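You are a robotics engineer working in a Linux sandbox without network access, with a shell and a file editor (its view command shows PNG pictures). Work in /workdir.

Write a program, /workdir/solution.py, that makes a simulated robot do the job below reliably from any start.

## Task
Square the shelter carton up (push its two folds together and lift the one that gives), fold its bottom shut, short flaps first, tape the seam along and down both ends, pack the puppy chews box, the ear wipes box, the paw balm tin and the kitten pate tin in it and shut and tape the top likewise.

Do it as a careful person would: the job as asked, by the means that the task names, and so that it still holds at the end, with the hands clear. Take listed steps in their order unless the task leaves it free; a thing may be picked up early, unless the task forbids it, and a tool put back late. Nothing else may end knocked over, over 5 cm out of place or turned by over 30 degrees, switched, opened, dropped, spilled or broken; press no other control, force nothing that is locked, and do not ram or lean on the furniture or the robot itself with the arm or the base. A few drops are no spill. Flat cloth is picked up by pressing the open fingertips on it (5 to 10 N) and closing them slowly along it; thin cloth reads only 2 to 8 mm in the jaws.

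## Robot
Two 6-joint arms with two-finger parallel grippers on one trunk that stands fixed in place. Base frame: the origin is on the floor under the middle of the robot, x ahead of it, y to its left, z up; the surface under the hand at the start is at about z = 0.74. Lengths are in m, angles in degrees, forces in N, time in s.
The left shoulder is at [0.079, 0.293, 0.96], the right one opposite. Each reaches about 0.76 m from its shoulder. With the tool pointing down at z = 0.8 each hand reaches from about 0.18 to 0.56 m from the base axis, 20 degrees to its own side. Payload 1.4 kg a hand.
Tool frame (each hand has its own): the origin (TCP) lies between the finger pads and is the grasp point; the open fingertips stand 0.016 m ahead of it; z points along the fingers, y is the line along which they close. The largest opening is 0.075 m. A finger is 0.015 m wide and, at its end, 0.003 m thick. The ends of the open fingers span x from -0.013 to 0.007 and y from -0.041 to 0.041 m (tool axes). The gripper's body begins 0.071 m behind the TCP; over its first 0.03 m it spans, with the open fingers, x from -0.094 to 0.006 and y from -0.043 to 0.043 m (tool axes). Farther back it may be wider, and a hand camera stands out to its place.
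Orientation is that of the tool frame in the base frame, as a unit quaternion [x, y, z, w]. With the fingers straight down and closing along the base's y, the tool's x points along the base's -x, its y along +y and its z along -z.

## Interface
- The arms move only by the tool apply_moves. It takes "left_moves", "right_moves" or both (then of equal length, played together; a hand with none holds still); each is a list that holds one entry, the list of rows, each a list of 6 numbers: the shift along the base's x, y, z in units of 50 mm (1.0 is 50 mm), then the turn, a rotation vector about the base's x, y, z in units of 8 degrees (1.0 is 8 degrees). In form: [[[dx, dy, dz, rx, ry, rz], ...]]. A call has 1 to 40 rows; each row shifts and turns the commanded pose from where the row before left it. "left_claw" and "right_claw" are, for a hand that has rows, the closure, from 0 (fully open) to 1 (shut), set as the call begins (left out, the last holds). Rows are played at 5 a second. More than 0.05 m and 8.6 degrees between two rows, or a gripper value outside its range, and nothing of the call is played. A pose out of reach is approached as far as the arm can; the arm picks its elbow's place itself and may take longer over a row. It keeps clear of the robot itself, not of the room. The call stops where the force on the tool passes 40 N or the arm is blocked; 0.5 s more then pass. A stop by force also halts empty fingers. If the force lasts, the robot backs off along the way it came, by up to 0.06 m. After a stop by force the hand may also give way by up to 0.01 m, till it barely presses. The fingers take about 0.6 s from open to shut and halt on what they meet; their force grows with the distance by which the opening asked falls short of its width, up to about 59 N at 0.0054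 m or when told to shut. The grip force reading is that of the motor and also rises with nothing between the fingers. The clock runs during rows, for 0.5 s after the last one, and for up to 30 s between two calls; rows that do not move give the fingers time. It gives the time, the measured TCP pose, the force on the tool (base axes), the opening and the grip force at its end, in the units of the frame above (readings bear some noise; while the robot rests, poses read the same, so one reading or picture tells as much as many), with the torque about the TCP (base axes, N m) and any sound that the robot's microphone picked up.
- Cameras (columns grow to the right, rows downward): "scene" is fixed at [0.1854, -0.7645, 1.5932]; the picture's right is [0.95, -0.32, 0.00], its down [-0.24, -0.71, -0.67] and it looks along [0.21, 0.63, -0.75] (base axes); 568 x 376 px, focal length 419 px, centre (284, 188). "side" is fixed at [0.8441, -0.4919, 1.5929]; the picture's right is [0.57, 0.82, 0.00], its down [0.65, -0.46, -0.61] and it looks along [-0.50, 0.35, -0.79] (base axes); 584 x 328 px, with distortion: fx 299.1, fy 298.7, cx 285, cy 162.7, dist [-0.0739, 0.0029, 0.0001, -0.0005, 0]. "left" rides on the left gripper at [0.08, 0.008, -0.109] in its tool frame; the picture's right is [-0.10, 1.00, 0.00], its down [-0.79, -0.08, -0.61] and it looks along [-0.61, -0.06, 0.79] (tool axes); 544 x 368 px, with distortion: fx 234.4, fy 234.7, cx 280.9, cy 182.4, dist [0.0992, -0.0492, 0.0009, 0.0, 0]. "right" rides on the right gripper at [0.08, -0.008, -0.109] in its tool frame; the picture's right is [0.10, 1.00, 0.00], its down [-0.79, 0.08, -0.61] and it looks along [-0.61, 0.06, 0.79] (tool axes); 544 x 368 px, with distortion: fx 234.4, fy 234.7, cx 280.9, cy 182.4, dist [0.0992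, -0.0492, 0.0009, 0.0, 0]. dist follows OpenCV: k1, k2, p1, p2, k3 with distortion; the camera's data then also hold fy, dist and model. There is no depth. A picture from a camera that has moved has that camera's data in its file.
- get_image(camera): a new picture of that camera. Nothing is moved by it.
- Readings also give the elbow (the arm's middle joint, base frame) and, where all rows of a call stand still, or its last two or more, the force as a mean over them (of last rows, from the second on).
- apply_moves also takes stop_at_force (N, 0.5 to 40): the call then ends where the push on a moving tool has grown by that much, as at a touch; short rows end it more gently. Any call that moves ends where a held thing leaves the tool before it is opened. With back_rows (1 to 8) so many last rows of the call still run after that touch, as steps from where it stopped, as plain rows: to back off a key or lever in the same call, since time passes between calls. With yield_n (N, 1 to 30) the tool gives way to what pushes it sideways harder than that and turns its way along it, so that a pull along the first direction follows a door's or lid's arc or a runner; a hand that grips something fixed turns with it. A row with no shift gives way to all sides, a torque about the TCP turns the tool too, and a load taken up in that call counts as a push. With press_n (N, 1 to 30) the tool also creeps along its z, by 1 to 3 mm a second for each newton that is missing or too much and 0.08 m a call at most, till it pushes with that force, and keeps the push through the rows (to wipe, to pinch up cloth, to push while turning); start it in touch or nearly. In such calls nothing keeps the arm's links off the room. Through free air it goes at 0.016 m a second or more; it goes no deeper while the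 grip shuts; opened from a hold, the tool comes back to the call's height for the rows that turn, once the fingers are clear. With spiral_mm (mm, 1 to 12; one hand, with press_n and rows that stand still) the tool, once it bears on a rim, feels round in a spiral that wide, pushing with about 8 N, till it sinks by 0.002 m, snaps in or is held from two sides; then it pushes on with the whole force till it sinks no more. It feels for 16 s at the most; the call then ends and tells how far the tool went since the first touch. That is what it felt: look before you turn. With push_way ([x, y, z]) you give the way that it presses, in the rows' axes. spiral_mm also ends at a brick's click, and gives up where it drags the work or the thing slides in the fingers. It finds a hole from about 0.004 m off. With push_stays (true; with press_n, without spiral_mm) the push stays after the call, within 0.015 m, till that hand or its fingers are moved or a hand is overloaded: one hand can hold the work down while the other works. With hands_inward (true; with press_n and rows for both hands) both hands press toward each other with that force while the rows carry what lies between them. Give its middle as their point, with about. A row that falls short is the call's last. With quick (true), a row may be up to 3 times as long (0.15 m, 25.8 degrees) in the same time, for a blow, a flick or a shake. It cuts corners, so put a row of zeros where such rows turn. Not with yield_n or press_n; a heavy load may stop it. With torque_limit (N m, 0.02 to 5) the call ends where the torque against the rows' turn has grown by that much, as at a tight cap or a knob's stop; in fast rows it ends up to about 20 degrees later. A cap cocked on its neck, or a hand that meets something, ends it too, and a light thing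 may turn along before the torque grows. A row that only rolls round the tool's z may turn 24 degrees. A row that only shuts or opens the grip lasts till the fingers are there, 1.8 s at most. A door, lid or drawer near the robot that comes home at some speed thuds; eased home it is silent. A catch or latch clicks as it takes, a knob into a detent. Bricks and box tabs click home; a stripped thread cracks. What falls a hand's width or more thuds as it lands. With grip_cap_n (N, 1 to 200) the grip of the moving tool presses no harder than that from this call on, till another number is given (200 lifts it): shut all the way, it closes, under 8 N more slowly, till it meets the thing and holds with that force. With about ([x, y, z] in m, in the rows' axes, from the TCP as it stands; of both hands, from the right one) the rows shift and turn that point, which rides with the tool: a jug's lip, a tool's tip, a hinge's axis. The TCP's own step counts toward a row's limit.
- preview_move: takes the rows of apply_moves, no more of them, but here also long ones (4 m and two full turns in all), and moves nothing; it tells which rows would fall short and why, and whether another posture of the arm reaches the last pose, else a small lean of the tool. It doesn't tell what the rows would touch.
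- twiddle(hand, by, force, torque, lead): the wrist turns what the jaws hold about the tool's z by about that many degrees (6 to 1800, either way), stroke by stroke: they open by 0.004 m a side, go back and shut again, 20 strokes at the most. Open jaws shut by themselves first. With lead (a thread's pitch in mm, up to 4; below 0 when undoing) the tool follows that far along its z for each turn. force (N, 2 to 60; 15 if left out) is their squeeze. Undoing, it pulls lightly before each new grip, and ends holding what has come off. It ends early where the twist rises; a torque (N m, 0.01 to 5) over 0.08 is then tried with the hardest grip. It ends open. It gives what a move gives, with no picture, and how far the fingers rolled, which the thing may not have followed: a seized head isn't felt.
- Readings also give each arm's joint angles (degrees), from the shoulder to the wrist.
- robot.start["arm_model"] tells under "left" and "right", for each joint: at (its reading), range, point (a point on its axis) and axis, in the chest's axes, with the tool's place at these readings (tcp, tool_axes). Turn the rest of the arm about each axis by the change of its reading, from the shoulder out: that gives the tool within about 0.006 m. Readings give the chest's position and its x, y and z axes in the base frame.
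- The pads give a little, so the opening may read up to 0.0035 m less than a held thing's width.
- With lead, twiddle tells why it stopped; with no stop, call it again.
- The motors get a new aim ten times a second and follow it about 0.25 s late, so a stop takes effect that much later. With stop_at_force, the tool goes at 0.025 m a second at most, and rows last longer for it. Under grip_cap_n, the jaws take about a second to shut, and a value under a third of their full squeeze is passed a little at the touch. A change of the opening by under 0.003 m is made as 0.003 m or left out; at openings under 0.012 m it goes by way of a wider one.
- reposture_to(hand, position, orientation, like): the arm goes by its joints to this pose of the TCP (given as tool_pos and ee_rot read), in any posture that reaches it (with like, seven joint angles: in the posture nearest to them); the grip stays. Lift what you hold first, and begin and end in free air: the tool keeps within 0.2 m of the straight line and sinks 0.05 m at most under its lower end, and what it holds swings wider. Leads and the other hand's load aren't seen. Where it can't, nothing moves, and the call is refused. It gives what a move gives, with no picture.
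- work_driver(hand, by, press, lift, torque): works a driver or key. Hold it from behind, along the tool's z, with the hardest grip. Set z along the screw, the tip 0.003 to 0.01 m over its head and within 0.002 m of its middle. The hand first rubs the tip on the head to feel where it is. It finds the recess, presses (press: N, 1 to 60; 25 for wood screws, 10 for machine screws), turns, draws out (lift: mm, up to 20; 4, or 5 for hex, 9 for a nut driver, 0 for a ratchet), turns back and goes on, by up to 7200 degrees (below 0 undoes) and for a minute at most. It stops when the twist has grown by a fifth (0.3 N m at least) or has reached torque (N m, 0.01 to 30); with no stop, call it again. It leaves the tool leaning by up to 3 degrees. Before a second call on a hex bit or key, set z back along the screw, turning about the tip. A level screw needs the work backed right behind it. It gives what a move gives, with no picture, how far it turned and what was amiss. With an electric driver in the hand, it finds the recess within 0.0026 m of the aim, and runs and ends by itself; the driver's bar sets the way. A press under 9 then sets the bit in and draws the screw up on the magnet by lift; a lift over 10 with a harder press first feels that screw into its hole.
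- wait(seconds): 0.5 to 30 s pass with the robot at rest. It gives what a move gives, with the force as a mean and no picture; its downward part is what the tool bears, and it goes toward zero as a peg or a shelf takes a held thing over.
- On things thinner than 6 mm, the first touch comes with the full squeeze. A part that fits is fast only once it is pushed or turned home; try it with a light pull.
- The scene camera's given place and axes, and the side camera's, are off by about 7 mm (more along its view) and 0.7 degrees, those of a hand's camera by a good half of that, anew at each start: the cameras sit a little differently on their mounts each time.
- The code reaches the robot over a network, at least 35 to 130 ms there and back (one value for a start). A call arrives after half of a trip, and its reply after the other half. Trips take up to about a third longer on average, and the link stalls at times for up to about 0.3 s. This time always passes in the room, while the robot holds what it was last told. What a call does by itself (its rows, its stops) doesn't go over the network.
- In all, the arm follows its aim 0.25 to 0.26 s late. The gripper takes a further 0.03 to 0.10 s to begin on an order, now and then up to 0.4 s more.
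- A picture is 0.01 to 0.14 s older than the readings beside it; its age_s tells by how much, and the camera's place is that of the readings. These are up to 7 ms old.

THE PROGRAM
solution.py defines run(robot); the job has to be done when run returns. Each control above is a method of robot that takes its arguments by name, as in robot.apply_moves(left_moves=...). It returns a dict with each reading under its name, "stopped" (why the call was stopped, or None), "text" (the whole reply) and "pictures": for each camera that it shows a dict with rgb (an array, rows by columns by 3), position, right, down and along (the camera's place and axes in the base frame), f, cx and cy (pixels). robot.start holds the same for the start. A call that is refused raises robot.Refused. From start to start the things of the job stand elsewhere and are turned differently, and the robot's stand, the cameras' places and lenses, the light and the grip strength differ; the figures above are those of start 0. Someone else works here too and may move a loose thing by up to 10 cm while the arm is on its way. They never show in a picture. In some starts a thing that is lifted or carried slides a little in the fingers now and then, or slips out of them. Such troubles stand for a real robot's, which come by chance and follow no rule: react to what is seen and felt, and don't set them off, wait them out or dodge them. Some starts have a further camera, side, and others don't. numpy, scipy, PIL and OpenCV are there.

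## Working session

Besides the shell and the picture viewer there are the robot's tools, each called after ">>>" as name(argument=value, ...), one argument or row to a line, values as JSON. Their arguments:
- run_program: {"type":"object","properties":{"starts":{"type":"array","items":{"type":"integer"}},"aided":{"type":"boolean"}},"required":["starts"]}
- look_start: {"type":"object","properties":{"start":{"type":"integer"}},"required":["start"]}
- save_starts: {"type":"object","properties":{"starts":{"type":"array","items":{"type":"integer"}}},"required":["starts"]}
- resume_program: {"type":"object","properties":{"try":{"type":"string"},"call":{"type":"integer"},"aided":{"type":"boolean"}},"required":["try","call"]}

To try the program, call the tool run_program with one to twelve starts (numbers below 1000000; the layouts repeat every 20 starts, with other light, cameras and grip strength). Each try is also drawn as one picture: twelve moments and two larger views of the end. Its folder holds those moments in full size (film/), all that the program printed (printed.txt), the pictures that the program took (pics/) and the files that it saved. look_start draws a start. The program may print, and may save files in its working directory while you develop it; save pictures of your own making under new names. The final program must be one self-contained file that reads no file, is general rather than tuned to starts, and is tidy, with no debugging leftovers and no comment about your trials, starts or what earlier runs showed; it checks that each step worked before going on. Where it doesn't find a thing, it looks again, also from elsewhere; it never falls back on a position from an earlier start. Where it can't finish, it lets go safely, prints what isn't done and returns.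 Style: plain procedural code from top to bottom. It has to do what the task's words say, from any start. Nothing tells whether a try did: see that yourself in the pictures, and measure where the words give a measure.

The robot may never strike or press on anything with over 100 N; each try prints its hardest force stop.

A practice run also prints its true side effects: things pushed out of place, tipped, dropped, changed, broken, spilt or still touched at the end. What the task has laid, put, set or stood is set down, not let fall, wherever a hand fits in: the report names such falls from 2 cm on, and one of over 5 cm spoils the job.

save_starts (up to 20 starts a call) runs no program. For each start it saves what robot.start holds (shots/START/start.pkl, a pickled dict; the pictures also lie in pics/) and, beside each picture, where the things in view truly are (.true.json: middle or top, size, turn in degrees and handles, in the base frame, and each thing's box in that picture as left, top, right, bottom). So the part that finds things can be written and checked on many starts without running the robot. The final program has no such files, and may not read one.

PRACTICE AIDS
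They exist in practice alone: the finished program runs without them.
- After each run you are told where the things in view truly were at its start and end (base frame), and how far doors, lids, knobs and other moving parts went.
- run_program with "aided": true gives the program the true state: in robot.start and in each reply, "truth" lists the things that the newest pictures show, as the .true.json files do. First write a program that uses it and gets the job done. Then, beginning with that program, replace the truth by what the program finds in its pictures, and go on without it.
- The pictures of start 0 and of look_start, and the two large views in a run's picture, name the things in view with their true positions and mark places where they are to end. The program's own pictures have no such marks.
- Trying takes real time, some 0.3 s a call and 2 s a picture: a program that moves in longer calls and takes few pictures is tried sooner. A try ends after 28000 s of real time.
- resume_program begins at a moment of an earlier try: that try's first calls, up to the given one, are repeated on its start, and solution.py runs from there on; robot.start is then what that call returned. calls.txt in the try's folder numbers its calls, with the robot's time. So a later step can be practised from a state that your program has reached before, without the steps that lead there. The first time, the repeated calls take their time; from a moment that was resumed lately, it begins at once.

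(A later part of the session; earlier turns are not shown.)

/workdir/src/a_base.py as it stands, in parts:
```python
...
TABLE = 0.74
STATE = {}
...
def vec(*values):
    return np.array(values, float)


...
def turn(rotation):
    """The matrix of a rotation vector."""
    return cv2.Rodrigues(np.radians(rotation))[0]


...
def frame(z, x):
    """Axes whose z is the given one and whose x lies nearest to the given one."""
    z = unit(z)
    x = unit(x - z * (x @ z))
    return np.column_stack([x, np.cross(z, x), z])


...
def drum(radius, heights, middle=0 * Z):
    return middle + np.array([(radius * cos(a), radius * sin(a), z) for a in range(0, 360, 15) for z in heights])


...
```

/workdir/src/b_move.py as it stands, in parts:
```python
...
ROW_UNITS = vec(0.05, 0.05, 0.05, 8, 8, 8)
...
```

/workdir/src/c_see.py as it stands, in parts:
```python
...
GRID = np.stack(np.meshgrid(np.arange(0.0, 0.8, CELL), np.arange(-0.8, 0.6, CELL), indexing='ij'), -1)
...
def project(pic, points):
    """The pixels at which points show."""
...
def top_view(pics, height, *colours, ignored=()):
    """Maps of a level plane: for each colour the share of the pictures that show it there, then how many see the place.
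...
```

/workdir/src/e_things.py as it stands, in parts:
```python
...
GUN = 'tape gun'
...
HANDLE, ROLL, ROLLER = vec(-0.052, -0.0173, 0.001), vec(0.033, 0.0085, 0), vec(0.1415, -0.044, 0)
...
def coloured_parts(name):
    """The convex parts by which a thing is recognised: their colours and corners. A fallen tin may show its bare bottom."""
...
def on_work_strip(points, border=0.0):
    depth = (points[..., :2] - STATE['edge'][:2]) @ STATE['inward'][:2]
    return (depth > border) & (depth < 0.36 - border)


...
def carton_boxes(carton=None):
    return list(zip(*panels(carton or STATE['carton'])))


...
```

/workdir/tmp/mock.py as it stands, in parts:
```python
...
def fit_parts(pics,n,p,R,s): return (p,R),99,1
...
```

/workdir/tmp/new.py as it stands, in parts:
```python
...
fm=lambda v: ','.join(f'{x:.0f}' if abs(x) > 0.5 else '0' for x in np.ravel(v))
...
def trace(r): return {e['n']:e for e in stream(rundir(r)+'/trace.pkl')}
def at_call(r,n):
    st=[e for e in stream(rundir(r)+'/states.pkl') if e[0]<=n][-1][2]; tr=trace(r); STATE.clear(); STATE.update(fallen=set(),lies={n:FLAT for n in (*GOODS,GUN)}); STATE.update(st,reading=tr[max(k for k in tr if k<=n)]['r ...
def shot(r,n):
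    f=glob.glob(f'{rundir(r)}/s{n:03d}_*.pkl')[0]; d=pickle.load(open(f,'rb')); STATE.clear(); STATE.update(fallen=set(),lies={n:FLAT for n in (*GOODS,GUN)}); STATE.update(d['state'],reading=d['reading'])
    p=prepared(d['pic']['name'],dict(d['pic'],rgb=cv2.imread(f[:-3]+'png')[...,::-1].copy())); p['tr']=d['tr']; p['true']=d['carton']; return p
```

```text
truly, at the start (base frame, m): shelter carton middle [0.409, -0.147, 0.742], turned -88.0 degrees; puppy chews box middle [0.287, 0.169, 0.757], turned -158.0 degrees; shelter carton inside top [0.365, -0.148, 0.818], turned -88.0 degrees; ear wipes box middle [0.516, 0.163, 0.753], turned -35.0 degrees; paw balm tin middle [0.499, 0.043, 0.755], turned 37.0 degrees; kitten pate tin middle [0.392, 0.021, 0.757], turned 95.0 degrees; shelter carton left bottom flap middle [0.323, -0.115, 0.748], turned to 0.0 degrees (shut 90.0, open 0.0); shelter carton front bottom flap middle [0.321, -0.15, 0.742], turned to 0.0 degrees (shut 90.0, open 0.0); shelter carton left wall middle [0.408, -0.112, 0.748], turned to 2.0 degrees (shut 90.0, open 0.0); treat tube middle [0.302, 0.325, 0.781], turned -88.0 degrees; treat tube middle [0.412, 0.319, 0.781], turned -85.0 degrees; shelter carton back bottom flap middle [0.326, -0.3, 0.751], turned to 0.0 degrees (shut 90.0, open 0.0); shelter carton left top flap middle [0.493, -0.109, 0.748], turned to 0.0 degrees (shut 90.0, open 0.0); shelter carton back wall middle [0.415, -0.297, 0.751], turned to 178.0 degrees (shut 90.0, open 0.0); shelter carton front top flap middle [0.498, -0.144, 0.742], turned to 0.0 degrees (shut 90.0, open 0.0); shelter carton right bottom flap middle [0.331, -0.335, 0.744], turned to -0.0 degrees (shut 90.0, open 0.0)
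truly, at the end (base frame, m): shelter carton middle [0.35, -0.232, 0.866], turned -51.0 degrees; puppy chews box middle [0.287, 0.169, 0.757], turned -158.0 degrees; ear wipes box middle [0.516, 0.163, 0.753], turned -35.0 degrees; paw balm tin middle [0.441, 0.104, 0.755], turned 39.0 degrees; kitten pate tin middle [0.381, 0.023, 0.757], turned 35.0 degrees; treat tube middle [0.412, 0.319, 0.781], turned -85.0 degrees; treat tube middle [0.302, 0.325, 0.781], turned -88.0 degrees; treat tube middle [0.521, 0.297, 0.781], turned -99.0 degrees; keeper cap middle [0.327, 0.465, 0.749], turned -98.0 degrees; red tape gun middle [0.462, -0.431, 0.802], turned 169.0 degrees; shelter carton left bottom flap middle [0.363, -0.126, 0.915], turned to 86.6 degrees (shut 90.0, open 0.0); leaflet middle [0.687, 0.253, 0.873], turned 89.0 degrees; shelter carton front bottom flap middle [0.371, -0.215, 0.944], turned to 45.3 degrees (shut 90.0, open 0.0); shelter carton back bottom flap middle [0.448, -0.153, 0.943], turned to 46.7 degrees (shut 90.0, open 0.0); shelter carton left top flap middle [0.339, -0.096, 0.782], turned to 0.0 degrees (shut 90.0, open 0.0); shelter carton right wall middle [0.48, -0.27, 0.866], turned to 89.8 degrees (shut 90.0, open 0.0)
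truly, parts that move: shelter carton left bottom flap turns from 90 (shut) to 0 (open) degrees: 0 at the start, 0 to 154.4 on the way, 86.6 at the end; shelter carton front bottom flap turns from 90 (shut) to 0 (open) degrees: 0 at the start, -1.5 to 88.3 on the way, 45.3 at the end; shelter carton left wall turns from 90 (shut) to 0 (open) degrees: 2 at the start, 2 to 135 on the way, 89.8 at the end; shelter carton back bottom flap turns from 90 (shut) to 0 (open) degrees: 0 at the start, -1.5 to 89.8 on the way, 46.7 at the end; shelter carton left top flap turns from 90 (shut) to 0 (open) degrees: 0 at the start, 0 to 0 on the way, 0 at the end; shelter carton back wall turns from 90 (shut) to 0 (open) degrees: 178 at the start, 45 to 178 on the way, 90.2 at the end; shelter carton front top flap turns from 90 (shut) to 0 (open) degrees: 0 at the start, 0 to 2.8 on the way, -0 at the end; shelter carton right bottom flap turns from 90 (shut) to 0 (open) degrees: -0 at the start, -0 to 154.6 on the way, 86.9 at the end

start 417: the program ran to its end; ended at 1073 s after 508 calls; force stops 0; side effects: none; picture: runs/092_start417/film.png
truly, at the start (base frame, m): shelter carton middle [0.472, -0.051, 0.742], turned -85.0 degrees; puppy chews box middle [0.444, 0.123, 0.757], turned -167.0 degrees; shelter carton inside top [0.428, -0.055, 0.818], turned -85.0 degrees; ear wipes box middle [0.48, 0.302, 0.753], turned -33.0 degrees; paw balm tin middle [0.608, 0.119, 0.755], turned -97.0 degrees; kitten pate tin middle [0.347, 0.239, 0.757], turned -154.0 degrees; shelter carton left bottom flap middle [0.384, -0.023, 0.748], turned to 0.0 degrees (shut 90.0, open 0.0); shelter carton front bottom flap middle [0.384, -0.059, 0.742],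 turned to 0.0 degrees (shut 90.0, open 0.0); treat tube middle [0.337, 0.409, 0.781], turned -82.0 degrees; shelter carton left wall middle [0.469, -0.016, 0.748], turned to 2.0 degrees (shut 90.0, open 0.0); treat tube middle [0.447, 0.414, 0.781], turned -79.0 degrees; shelter carton back bottom flap middle [0.396, -0.208, 0.751], turned to 0.0 degrees (shut 90.0, open 0.0); shelter carton left top flap middle [0.554, -0.009, 0.748], turned to 0.0 degrees (shut 90.0, open 0.0); shelter carton right bottom flap middle [0.403, -0.243, 0.744], turned to -0.0 degrees (shut 90.0, open 0.0); treat tube middle [0.559, 0.403, 0.781], turned -93.0 degrees; shelter carton front top flap middle [0.561, -0.043, 0.742], turned to 0.0 degrees (shut 90.0, open 0.0)
truly, at the end (base frame, m): shelter carton middle [0.475, -0.141, 0.792], turned -53.0 degrees; puppy chews box middle [0.419, -0.123, 0.764], turned 32.0 degrees; shelter carton inside top [0.414, -0.187, 0.748], turned -53.0 degrees; ear wipes box middle [0.473, -0.19, 0.76], turned -141.0 degrees; paw balm tin middle [0.374, -0.178, 0.762], turned -69.0 degrees; kitten pate tin middle [0.416, -0.219, 0.763], turned -80.0 degrees; shelter carton left top flap middle [0.37, -0.129, 0.839], turned to 90.0 degrees (shut 90.0, open 0.0); shelter carton left wall middle [0.347, -0.098, 0.792], turned to 89.4 degrees (shut 90.0, open 0.0); shelter carton back top flap middle [0.384, -0.211, 0.843], turned to 90.3 degrees (shut 90.0, open 0.0); shelter carton front top flap middle [0.445, -0.164, 0.843], turned to 90.3 degrees (shut 90.0, open 0.0); shelter carton left bottom flap middle [0.37, -0.129, 0.745], turned to 89.7 degrees (shut 90.0, open 0.0); shelter carton back wall middle [0.353, -0.234, 0.792], turned to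 90.6 degrees (shut 90.0, open 0.0); shelter carton back bottom flap middle [0.384, -0.211, 0.742], turned to 90.0 degrees (shut 90.0, open 0.0); shelter carton front bottom flap middle [0.445, -0.164, 0.742], turned to 90.0 degrees (shut 90.0, open 0.0); red tape gun middle [0.533, -0.452, 0.769], turned 11.0 degrees
truly, parts that move: shelter carton left bottom flap turns from 90 (shut) to 0 (open) degrees: 0 at the start, 0 to 155.3 on the way, 89.7 at the end; shelter carton front bottom flap turns from 90 (shut) to 0 (open) degrees: 0 at the start, 0 to 90.4 on the way, 90 at the end; shelter carton left wall turns from 90 (shut) to 0 (open) degrees: 2 at the start, 2 to 135 on the way, 89.4 at the end; shelter carton back bottom flap turns from 90 (shut) to 0 (open) degrees: 0 at the start, 0 to 90.4 on the way, 90 at the end; shelter carton left top flap turns from 90 (shut) to 0 (open) degrees: 0 at the start, -0.1 to 138.6 on the way, 90 at the end; shelter carton right bottom flap turns from 90 (shut) to 0 (open) degrees: -0 at the start, -0 to 155.2 on the way, 89.7 at the end; shelter carton front top flap turns from 90 (shut) to 0 (open) degrees: 0 at the start, -0.7 to 90.4 on the way, 90.3 at the end; shelter carton back wall turns from 90 (shut) to 0 (open) degrees: 178 at the start, 45 to 178 on the way, 90.6 at the end

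start 418: the program ran to its end; ended at 1028 s after 490 calls; force stops 0; side effects: none; picture: runs/092_start418/film.png
truly, at the start (base frame, m): puppy chews box middle [0.49, 0.182, 0.757], turned 55.0 degrees; shelter carton inside top [0.436, -0.147, 0.818], turned -126.0 degrees; ear wipes box middle [0.34, 0.042, 0.753], turned 151.0 degrees; paw balm tin middle [0.506, 0.022, 0.755], turned 160.0 degrees; kitten pate tin middle [0.339, 0.143, 0.757], turned -67.0 degrees; shelter carton back wall middle [0.383, -0.294, 0.751], turned to 178.0 degrees (shut 90.0, open 0.0); shelter carton back bottom flap middle [0.311, -0.241, 0.751], turned to 0.0 degrees (shut 90.0, open 0.0); shelter carton right wall middle [0.362, -0.322, 0.744], turned to 2.0 degrees (shut 90.0, open 0.0); shelter carton right bottom flap middle [0.294, -0.272, 0.744], turned to -0.0 degrees (shut 90.0, open 0.0); shelter carton back top flap middle [0.454, -0.347, 0.751], turned to 0.0 degrees (shut 90.0, open 0.0); shelter carton right top flap middle [0.43, -0.373, 0.744], turned to -0.0 degrees (shut 90.0, open 0.0); shelter carton front bottom flap middle [0.4, -0.12, 0.742], turned to 0.0 degrees (shut 90.0, open 0.0); shelter carton left wall middle [0.493, -0.145, 0.748], turned to 2.0 degrees (shut 90.0, open 0.0); treat tube middle [0.355, 0.317, 0.781], turned -87.0 degrees; shelter carton left bottom flap middle [0.424, -0.095, 0.748], turned to 0.0 degrees (shut 90.0, open 0.0); shelter carton front top flap middle [0.543, -0.226, 0.742], turned to 0.0 degrees (shut 90.0, open 0.0)
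truly, at the end (base frame, m): shelter carton middle [0.475, -0.135, 0.792], turned -53.0 degrees; shelter carton inside top [0.413, -0.181, 0.748], turned -53.0 degrees; paw balm tin middle [0.369, -0.173, 0.762], turned -104.0 degrees; shelter carton left top flap middle [0.369, -0.122, 0.839], turned to 90.0 degrees (shut 90.0, open 0.0); shelter carton left wall middle [0.346, -0.092, 0.792], turned to 89.8 degrees (shut 90.0, open 0.0); shelter carton back top flap middle [0.382, -0.205, 0.843], turned to 90.3 degrees (shut 90.0, open 0.0); shelter carton front top flap middle [0.444, -0.158, 0.843], turned to 90.3 degrees (shut 90.0, open 0.0); shelter carton left bottom flap middle [0.369, -0.122, 0.745], turned to 89.7 degrees (shut 90.0, open 0.0); shelter carton back wall middle [0.352, -0.227, 0.792], turned to 90.2 degrees (shut 90.0, open 0.0); shelter carton right top flap middle [0.458, -0.24, 0.839], turned to 90.0 degrees (shut 90.0, open 0.0); shelter carton back bottom flap middle [0.382, -0.205, 0.742], turned to 90.0 degrees (shut 90.0, open 0.0); shelter carton right bottom flap middle [0.458, -0.24, 0.745], turned to 89.7 degrees (shut 90.0, open 0.0); shelter carton right wall middle [0.48, -0.271, 0.792], turned to 89.8 degrees (shut 90.0, open 0.0); red tape gun middle [0.466, -0.554, 0.769], turned 1.0 degrees; treat tube middle [0.355, 0.317, 0.781], turned -87.0 degrees; treat tube middle [0.465, 0.312, 0.781], turned -84.0 degrees
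truly, parts that move: shelter carton back wall turns from 90 (shut) to 0 (open) degrees: 178 at the start, 45 to 178 on the way, 90.2 at the end; shelter carton back bottom flap turns from 90 (shut) to 0 (open) degrees: 0 at the start, -1.5 to 90.3 on the way, 90 at the end; shelter carton right wall turns from 90 (shut) to 0 (open) degrees: 2 at the start, 2 to 135 on the way, 89.8 at the end; shelter carton right bottom flap turns from 90 (shut) to 0 (open) degrees: -0 at the start, -0 to 154.3 on the way, 89.7 at the end; shelter carton back top flap turns from 90 (shut) to 0 (open) degrees: 0 at the start, 0 to 90.4 on the way, 90.3 at the end; shelter carton right top flap turns from 90 (shut) to 0 (open) degrees: -0 at the start, -5 to 138.5 on the way, 90 at the end; shelter carton front bottom flap turns from 90 (shut) to 0 (open) degrees: 0 at the start, -1.5 to 90.4 on the way, 90 at the end; shelter carton left wall turns from 90 (shut) to 0 (open) degrees: 2 at the start, 2 to 135 on the way, 89.8 at the end

start 419: the program ran to its end; ended at 1069 s after 498 calls; force stops 0; side effects: none; picture: runs/092_start419/film.png
truly, at the start (base frame, m): shelter carton middle [0.331, -0.218, 0.742], turned -82.0 degrees; puppy chews box middle [0.287, 0.02, 0.757], turned -150.0 degrees; shelter carton inside top [0.287, -0.224, 0.818], turned -82.0 degrees; ear wipes box middle [0.409, 0.184, 0.753], turned 84.0 degrees; paw balm tin middle [0.391, 0.096, 0.755], turned -149.0 degrees; kitten pate tin middle [0.466, -0.004, 0.757], turned 49.0 degrees; shelter carton left wall middle [0.326, -0.183, 0.748], turned to 2.0 degrees (shut 90.0, open 0.0); shelter carton front bottom flap middle [0.243, -0.23, 0.742], turned to 0.0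 degrees (shut 90.0, open 0.0); shelter carton left bottom flap middle [0.242, -0.195, 0.748], turned to 0.0 degrees (shut 90.0, open 0.0); keeper cap middle [0.276, 0.43, 0.749], turned -96.0 degrees; treat tube middle [0.256, 0.29, 0.781], turned -86.0 degrees; treat tube middle [0.366, 0.287, 0.781], turned -83.0 degrees; shelter carton back wall middle [0.352, -0.367, 0.751], turned to 178.0 degrees (shut 90.0, open 0.0); shelter carton back bottom flap middle [0.264, -0.379, 0.751], turned to 0.0 degrees (shut 90.0, open 0.0); shelter carton left top flap middle [0.41, -0.172, 0.748], turned to 0.0 degrees (shut 90.0, open 0.0); shelter carton front top flap middle [0.419, -0.206, 0.742], turned to 0.0 degrees (shut 90.0, open 0.0)
truly, at the end (base frame, m): shelter carton middle [0.455, -0.139, 0.792], turned -54.0 degrees; puppy chews box middle [0.393, -0.119, 0.764], turned 31.0 degrees; shelter carton inside top [0.393, -0.184, 0.748], turned -54.0 degrees; ear wipes box middle [0.446, -0.189, 0.76], turned -140.0 degrees; paw balm tin middle [0.344, -0.171, 0.762], turned -53.0 degrees; kitten pate tin middle [0.388, -0.214, 0.763], turned -154.0 degrees; shelter carton left top flap middle [0.35, -0.125, 0.839], turned to 90.0 degrees (shut 90.0, open 0.0); shelter carton left wall middle [0.327, -0.095, 0.792], turned to 89.3 degrees (shut 90.0, open 0.0); shelter carton back top flap middle [0.363, -0.209, 0.843], turned to 90.2 degrees (shut 90.0, open 0.0); shelter carton front top flap middle [0.424, -0.161, 0.843], turned to 90.3 degrees (shut 90.0, open 0.0); shelter carton left bottom flap middle [0.35, -0.125, 0.745], turned to 89.7 degrees (shut 90.0, open 0.0); shelter carton back wall middle [0.332, -0.231, 0.792], turned to 90.7 degrees (shut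 90.0, open 0.0); shelter carton right top flap middle [0.437, -0.244, 0.839], turned to 90.0 degrees (shut 90.0, open 0.0); shelter carton back bottom flap middle [0.363, -0.209, 0.742], turned to 90.0 degrees (shut 90.0, open 0.0); shelter carton front bottom flap middle [0.424, -0.161, 0.742], turned to 90.0 degrees (shut 90.0, open 0.0); shelter carton right wall middle [0.46, -0.275, 0.792], turned to 89.3 degrees (shut 90.0, open 0.0)
truly, parts that move: shelter carton left wall turns from 90 (shut) to 0 (open) degrees: 2 at the start, 2 to 135 on the way, 89.3 at the end; shelter carton front bottom flap turns from 90 (shut) to 0 (open) degrees: 0 at the start, -0.9 to 90.3 on the way, 90 at the end; shelter carton left bottom flap turns from 90 (shut) to 0 (open) degrees: 0 at the start, 0 to 155.4 on the way, 89.7 at the end; shelter carton back wall turns from 90 (shut) to 0 (open) degrees: 178 at the start, 45 to 178 on the way, 90.7 at the end; shelter carton back bottom flap turns from 90 (shut) to 0 (open) degrees: 0 at the start, -1.3 to 90.3 on the way, 90 at the end; shelter carton left top flap turns from 90 (shut) to 0 (open) degrees: 0 at the start, -2 to 138.6 on the way, 90 at the end; shelter carton front top flap turns from 90 (shut) to 0 (open) degrees: 0 at the start, 0 to 90.3 on the way, 90.3 at the end; shelter carton right bottom flap turns from 90 (shut) to 0 (open) degrees: -0 at the start, -0 to 154 on the way, 89.7 at the end
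```

```bash
cd /workdir; cat runs/092_start415/printed.txt | tail -3 | cut -c1-200; sed -n '/^## 9 /,$p' runs/092_start415/log.txt | cut -c1-130 | head -50; for d in runs/092_*; do echo "== $d $(grep -c "'pate'\]" $d/sum.txt)"; grep "  !\|SLIP\|DISPL\|not seen\|bare\|FAILED" $d/sum.txt | cut -c1-110; done
```

```text
## 9 tape the bottom @183 t357
184 travel |r 382,-552,939 F-2,1,0 w75
## spot gun 0.76 err -1,-5 a1
186 travel |r 331,-652,825 F0,1,1 w64
187 take_gun |r 361,-642,758 F-1,0,1
188 take_gun |r 362,-643,758 F-1,0,0 w22
189 take_gun |r 362,-642,771 F0,0,-6
190 lift_gun |r 362,-639,832 F0,0,-4
##    *191 travel tape slid 130,14,103
191 travel |r 492,-459,1008 F1,0,-1
##    !191 travel stopped: stopped in row 30 (right hand): the held thing left the tool;
##    191 SLIPPED tape gun
192 release |r 492,-459,1007 F0,0,-1 w30
193 recover_load |l 297,-74,1034 F0,0,1 |r 492,-458,1007 F1,-1,1
194 travel |r 437,-481,931 F-2,1,0 w75 | C 410,-183,866 y39 p-90 r0 s90 b45,47,87,87 t0,1,0,0
195 travel |r 435,-481,931 F0,0,0
##    196 spot tape gun FAILED
197 travel |r 394,-550,891 F0,0,0 w75 | C 410,-183,866 y39 p-90 r-0 s90 b45,47,87,87 t0,1,0,0
198 travel |r 395,-550,890 F-1,1,0
##    199 spot tape gun FAILED
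200 travel |r 472,-395,923 F2,1,0 w75 | C 410,-183,866 y39 p-90 r0 s90 b45,47,87,87 t0,1,0,0
201 travel |r 472,-396,924 F-1,0,-1
##    202 spot tape gun FAILED
203 travel |l 250,571,1052 F0,-1,-1
204 travel |r 320,-482,990 F1,-1,0
205 travel |r 319,-481,990 F1,-1,1
207 travel |r 327,-264,988 F0,0,0 | C 410,-183,866 y39 p-90 r-0 s90 b45,47,87,87 t0,1,0,0
208 travel |r 327,-264,988 F0,0,0
210 travel |r 242,-574,1060 F1,0,0 | C 409,-183,866 y39 p-90 r-0 s90 b45,47,87,87 t0,1,0,0
211 travel |r 242,-576,1060 F0,1,-1
212 travel |l 372,36,990 F-2,0,0 | C 410,-183,866 y39 p-90 r-0 s90 b45,47,87,87 t0,1,0,0
214 travel |l 360,224,992 F2,0,1 | C 410,-184,866 y39 p-90 r0 s90 b45,47,87,87 t0,1,0,0
##    217 spot tape gun FAILED
## FAIL @217 Failed('the tape gun is not found') search:1070<look_at:1089<find_again:1388<recover_load:2173<recover_load:2297<atte
== runs/092_start400 1
== runs/092_start404 1
[14@353]   359 DISPLACED 0.88
== runs/092_start409 0
[14@320]   326 DISPLACED 0.86
   !362 travel stopped: stopped in row 13 (left hand): the held thing left the tool; 
   362 SLIPPED kitten pate tin
   !397 lower_in stopped: stopped in row 5 (right hand): the force on the tool changed 
== runs/092_start410 1
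   !343 travel stopped: stopped in row 15 (right hand): the held thing left the tool; heard: thud
   343 SLIPPED paw balm tin
   355 not seen in carton
== runs/092_start411 1
   452 DISPLACED 0.67
== runs/092_start412 1
== runs/092_start413 1
== runs/092_start414 1
[15@341]   356 DISPLACED 0.84
== runs/092_start415 0
   !191 travel stopped: stopped in row 30 (right hand): the held thing left the tool;
   191 SLIPPED tape gun
   196 spot tape gun FAILED
   199 spot tape gun FAILED
   202 spot tape gun FAILED
   217 spot tape gun FAILED
== runs/092_start417 1
[1@45][2@55][3@55][4@55]   76 DISPLACED 0.17
== runs/092_start418 1
[10@235][11@258][12@280][13@309][14@326][15@345]   !360 lower_in stopped: stopped in row 5 (right hand): the f
== runs/092_start419 1
```

```bash
cd /workdir && cat src/h_gun.py; ls runs/092_start415/*.png | tail -12 | tr '\n' ' '
```

```text
# ---------------------------------------------------------------- handling the tape gun

def hand_on_gun(p, R, facing, short=0.0):
    """The tool's pose on the gun's handle, or short of it; facing 1 puts the camera toward the roller, as taping needs it."""
    axes = R @ frame(vec(tan(25), 0, -1), facing * X)
    return p + R @ HANDLE - short * axes[:, 2], axes


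def carrying_gun(p, R, force=0 * Z):
    """The pose to aim at so that the held gun has this pose and its roller presses with this force."""
    place, axes = STATE['gun grasp']
    return loaded('right', p + R @ place, R @ axes, [(force, p + R @ ROLLER), (3.6 * Z, p + R @ [0.016, -0.004, 0])])


def gun_in_hand():
    (p, R), (place, axes) = tool('right'), STATE['gun grasp']
    return p - R @ axes.T @ place, R @ axes.T


def take_gun(facing):
    for _ in range(4):
        look_at(GUN)
        p, R = STATE['things'][GUN]
        STATE.setdefault('gun home', (p, R))
        pose, over = (hand_on_gun(p, R, facing, short) for short in (0, 0.075))
        travel('right', over, claw=0.15)
        if move({'right': [pose]}, step=0.016) and np.linalg.norm(tool('right')[0] - pose[0]) < 0.01:
            grip('right', 1, pause=4, grip_cap_n=200)
        if holds('right', HANDLE_WIDTH) and opening('right') < HANDLE_WIDTH + 0.005:
            STATE['gun grasp'] = hand_on_gun(0 * Z, np.eye(3), facing)
            take_up('right', GUN, HANDLE_WIDTH, placed(GUN_BALLS, p, R))
            move({'right': [carrying_gun(p + 0.014 * Z, R)]}, step=0.015)
            return p, R
        grip('right', 0)
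        move({'right': [over]})
    raise Failed('the tape gun could not be taken')


def lift_gun(height):
    move({'right': [carrying_gun(*raised(gun_in_hand(), up)) for up in (0.01, height)]}, step=0.02)


def lay_gun(p, R):
    """Carries the gun, low over the table, to this pose and lets go of it there."""
    place, axes = STATE['gun grasp']
    pose = p + R @ place, R @ axes
    move({'right': [carrying_gun(p + 0.014 * Z, R)]}, step=0.02)
    move({'right': [pose]}, step=0.01)
    release(0.04)
    STATE['things'][GUN] = p, R
    move({'right': [(pose[0] - 0.075 * pose[1][:, 2], pose[1])]})


def table_beside(point):
    """How far to the right of a point the table is seen to go on without a break."""
    table, seen = top_view(STATE['last look'], 0.0, 'table')
    depth, aside = ((GRID - point[:2]) @ way[:2] for way in (STATE['inward'], np.cross(STATE['inward'], Z)))
    votes = (table - 0.15) * seen * (np.abs(depth + 0.05) < 0.1) * on_work_strip(GRID, 0.01)
    return next(far for far in np.arange(0.09, 2, CELL) if votes[np.abs(aside - far) < CELL].sum() <= 0) - 2 * CELL


def park_gun():
    """Lays the gun a little aside, and turned so that the hand can take it the way round that taping needs."""
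    take_gun(-1)
    p, R = STATE['gun home']
    hub = p + R @ ROLL
    hub = hub - np.clip(min(hub[1] + 0.6, table_beside(hub) - 0.06), 0, 0.12) * np.cross(Z, STATE['inward'])
    poses = [(hub - nearer * STATE['inward'] - turn(yaw * Z) @ R @ ROLL, turn(yaw * Z) @ R)
             for nearer in (0, 0.03, -0.03, 0.06) for yaw in range(0, 100, 5)]

    def score(pose):
        farther = pose[0] - 0.012 * turn(bearing_to('right', pose[0]) * Z)[:, 0]
        grasps = [hand_on_gun(farther, pose[1], facing, short) for facing in (1, -1) for short in (0, 0.075)]
        clear = box_gaps(placed(GUN_BALLS, *pose), boxes(STATE['room'][1], *things_about(), *carton_boxes())).min()
        return min(ease('right', grasps, 0.06) / 1.5, clear / 0.005)

    STATE['gun park'] = choose(poses, score, 'take the gun')
    lay_gun(*STATE['gun park'])


def put_gun_back():
    home, axes = STATE['gun home']
    for _ in range(3):
        take_gun(-1)
        lay_gun(home, axes)
        look_at(GUN)
        p, R = STATE['things'][GUN]
        if np.linalg.norm(p - home) < 0.025 and np.linalg.norm(turn_between(axes, R)) < 12:
            return rest('right')
    raise Failed('the tape gun does not lie where it was')
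runs/092_start415/s182_right.png runs/092_start415/s183_scene.png runs/092_start415/s185_right.png runs/092_start415/s196_right.png runs/092_start415/s199_right.png runs/092_start415/s202_right.png runs/092_start415/s206_right.png runs/092_start415/s209_right.png runs/092_start415/s213_left.png runs/092_start415/s215_left.png runs/092_start415/s216_scene.png runs/092_start415/s217_side.png 
```

```bash
cd /workdir && python3 - <<'E'
import cv2,numpy as np
d='runs/092_start415/'
ims=[cv2.resize(cv2.imread(d+f),(544,368)) for f in ('s185_right.png','s196_right.png','s206_right.png','s216_scene.png')]
cv2.imwrite('tmp/m.png',np.vstack([np.hstack(ims[:2]),np.hstack(ims[2:])]))
E
cat > tmp/q1.py <<'E'
exec(open('/workdir/tmp/new.py').read())
tr=trace('092_415'); at_call('092_415',190)
p,R=STATE['aim']['right']; place,axes=STATE['gun grasp']
for i,row in enumerate(np.array(tr[191]['k']['right_moves'][0])*ROW_UNITS):
    p,R=p+row[:3],turn(row[3:])@R
    if i%3==2: print(i+1,fm(p*1000),'x',fm((R@axes.T)[:,0]*100),'z',fm((R@axes.T)[:,2]*100))
print(shot('092_415',206)['tr']['red tape gun'])
E
python3 tmp/q1.py; grep "inside\|slot\|  !\|^##  *\*\|spot pate" runs/092_start409/log.txt | tail -14 | cut -c1-140
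```

```text
3 378,-618,871 x 83,55,9 z -15,6,99
6 384,-599,887 x 65,76,6 z -26,14,96
9 387,-583,901 x 43,90,-1 z -39,20,90
12 389,-569,913 x 19,97,-13 z -52,21,83
15 391,-558,923 x -3,96,-27 z -65,18,74
18 393,-549,933 x -22,87,-43 z -76,12,64
21 397,-543,943 x -36,72,-60 z -85,2,53
24 403,-538,954 x -42,51,-75 z -89,-10,44
27 430,-518,975 x -40,31,-86 z -91,-24,33
30 487,-460,1016 x -28,19,-94 z -90,-39,19
33 528,-386,1063 x -13,11,-98 z -83,-55,5
{'name': 'red tape gun', 'centre': [0.462, -0.431, 0.802], 'size': [0.307, 0.125, 0.058], 'yaw': 169.0, 'tilt': 90, 'foot_top_z': [0.735, 0.868], 'handles': [[0.554, -0.449, 0.816]]}
## spot pate 0.90 err -3,6 a0
##    !397 lower_in stopped: stopped in row 5 (right hand): the force on the tool changed 
   !473 tape_right_half heard: rip
   !474 tape_right_half heard: rip
   !478 tape_right_half heard: rip
   !480 tape_right_half heard: rip, rip
   !481 tape_right_half heard: rip
   !483 tape_right_half heard: rip, rip
   !487 tape_left_half heard: rip, rip, rip
   !492 tape_left_half heard: rip, rip
   !497 tape_left_half heard: rip
   !498 tape_left_half heard: rip, snap, rip
   !499 tape_left_half heard: snap, rip, snap, rip
   !502 tape_left_half heard: snap
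```

View /workdir/tmp/m.png

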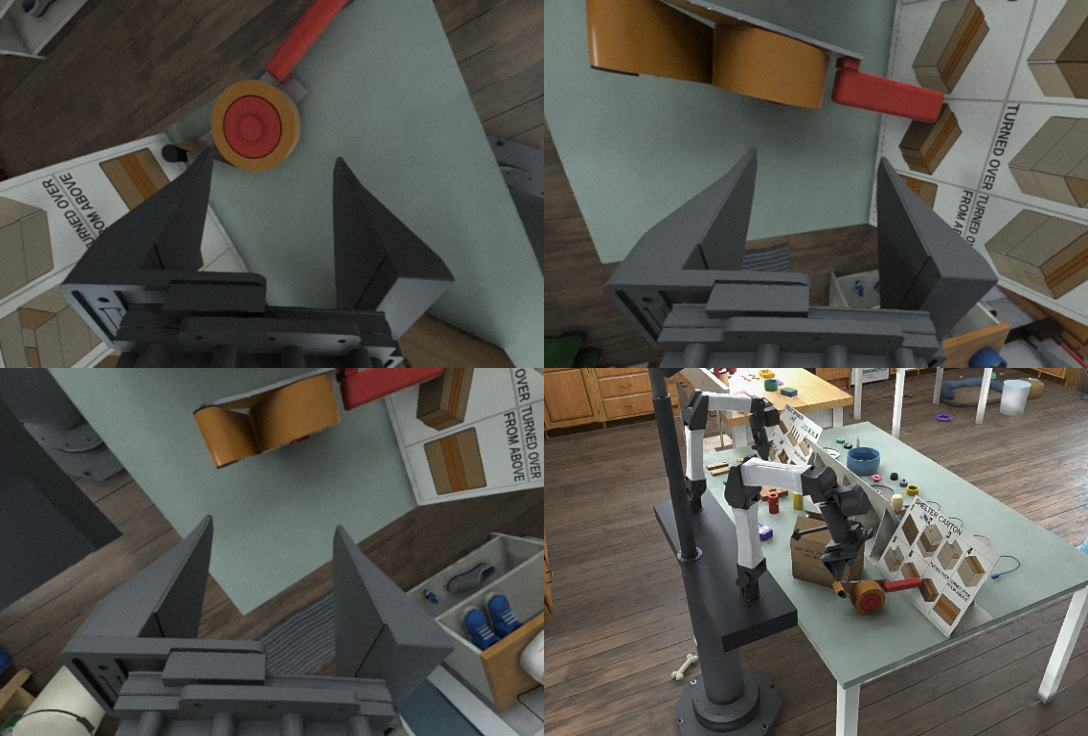

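```bash
cd /workdir && grep -n "hand_on_gun\|take_gun" src/*.py dev/dbg.py | grep -v "^src/h_" | cut -c1-140; cat > tmp/fg.py <<'E'
exec(open('/workdir/tmp/new.py').read())
def fit_fallen_gun(pics, near):
    cloud = []
    for height in np.arange(0.01, 0.28, 0.01):
        red, seen = top_view(pics, height, 'red', ignored=carton_boxes())
        handle = (red * seen > 0.5 + 0.6 * seen) & on_work_strip(GRID, -0.1) & (np.linalg.norm(GRID - near[:2], axis=2) < 0.4)
        cloud += [(*cell, TABLE + height) for cell in GRID[handle]]
    print(len(cloud))
    middle, line = np.median(cloud, 0), np.linalg.eigh(np.cov(np.transpose(cloud)))[1][:, 2]
    parts, fits = coloured_parts(GUN) + [('amber', drum(0.05, (-0.024, 0.024), ROLL))], []
    for way, roll in itertools.product((line, -line), range(0, 360, 45)):
        R = frame(np.cross(way, Z), way) @ turn(roll * X)
        end = middle + np.percentile((cloud - middle) @ way, 2) * way
        fits.append(fit_parts(pics, parts, end - R @ [-0.15, -0.0173, 0], R, vec(0.03, 0.03, 0.03, 30, 20, 20)))
    print([(int(f[1]),round(float(f[2]),2)) for f in fits])
    return max(fits, key=lambda fit: fit[2])
def draw(pics,p,R):
    ims=[]
    for pic in pics:
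        im=pic['rgb'].copy()
        for c,pts in coloured_parts(GUN) + [('amber', drum(0.05, (-0.024, 0.024), ROLL)),('k',drum(0.012,(-.024,.024),ROLLER))]:
            cv2.polylines(im,[cv2.convexHull(project(pic,pts@R.T+p).astype(np.int32))],True,(0,255,255),1)
        ims.append(cv2.resize(im,(408,276)))
    return np.hstack(ims)
if __name__=='__main__':
    rows=[]
    for ns in ((196,199,202),(206,209,216)):
        pics=[shot('092_415',n) for n in ns]; t0=time.time()
        (p,R),a,s=fit_fallen_gun(pics,vec(.49,-.46,.76)); print(time.time()-t0,p,R,p+R@[-.088,-.0173,0]); rows.append(draw(pics,p,R))
    cv2.imwrite('tmp/m.png',np.vstack(rows)[...,::-1])
E
OMP_NUM_THREADS=1 python3 tmp/fg.py
```

```text
src/j_tape.py:131:    STATE['gun grasp'] = hand_on_gun(0 * Z, np.eye(3), 1)
src/j_tape.py:170:    take_gun(1)
dev/dbg.py:51:        if c and o and caller2() in ('travel', 'pack', 'lower_in', 'release', 'photograph', 'take_gun', 'lay_gun', 'pick') and
703
[(263, 0.41), (189, 0.35), (184, 0.32), (328, 0.48), (462, 0.69), (267, 0.36), (189, 0.24), (198, 0.29), (232, 0.46), (222, 0.44), (139, 0.25), (222, 0.39), (230, 0.36), (170, 0.25), (143, 0.21), (228, 0.46)]
3.035385847091675 [ 0.4583 -0.4365  0.8033] [[-0.981  -0.0409 -0.1898]
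 [ 0.1897  0.006  -0.9818]
 [ 0.0413 -0.9991  0.0019]] [ 0.5454 -0.4533  0.817 ]
706
[(310, 0.6), (208, 0.45), (232, 0.49), (457, 0.82), (458, 0.81), (470, 0.82), (212, 0.32), (226, 0.38), (136, 0.25), (107, 0.21), (116, 0.24), (119, 0.25), (120, 0.21), (126, 0.22), (128, 0.2), (152, 0.24)]
5.205708265304565 [ 0.4557 -0.4343  0.8046] [[-0.9824 -0.0259 -0.1851]
 [ 0.1848  0.0135 -0.9827]
 [ 0.0279 -0.9996 -0.0084]] [ 0.5426 -0.4508  0.8195]
```

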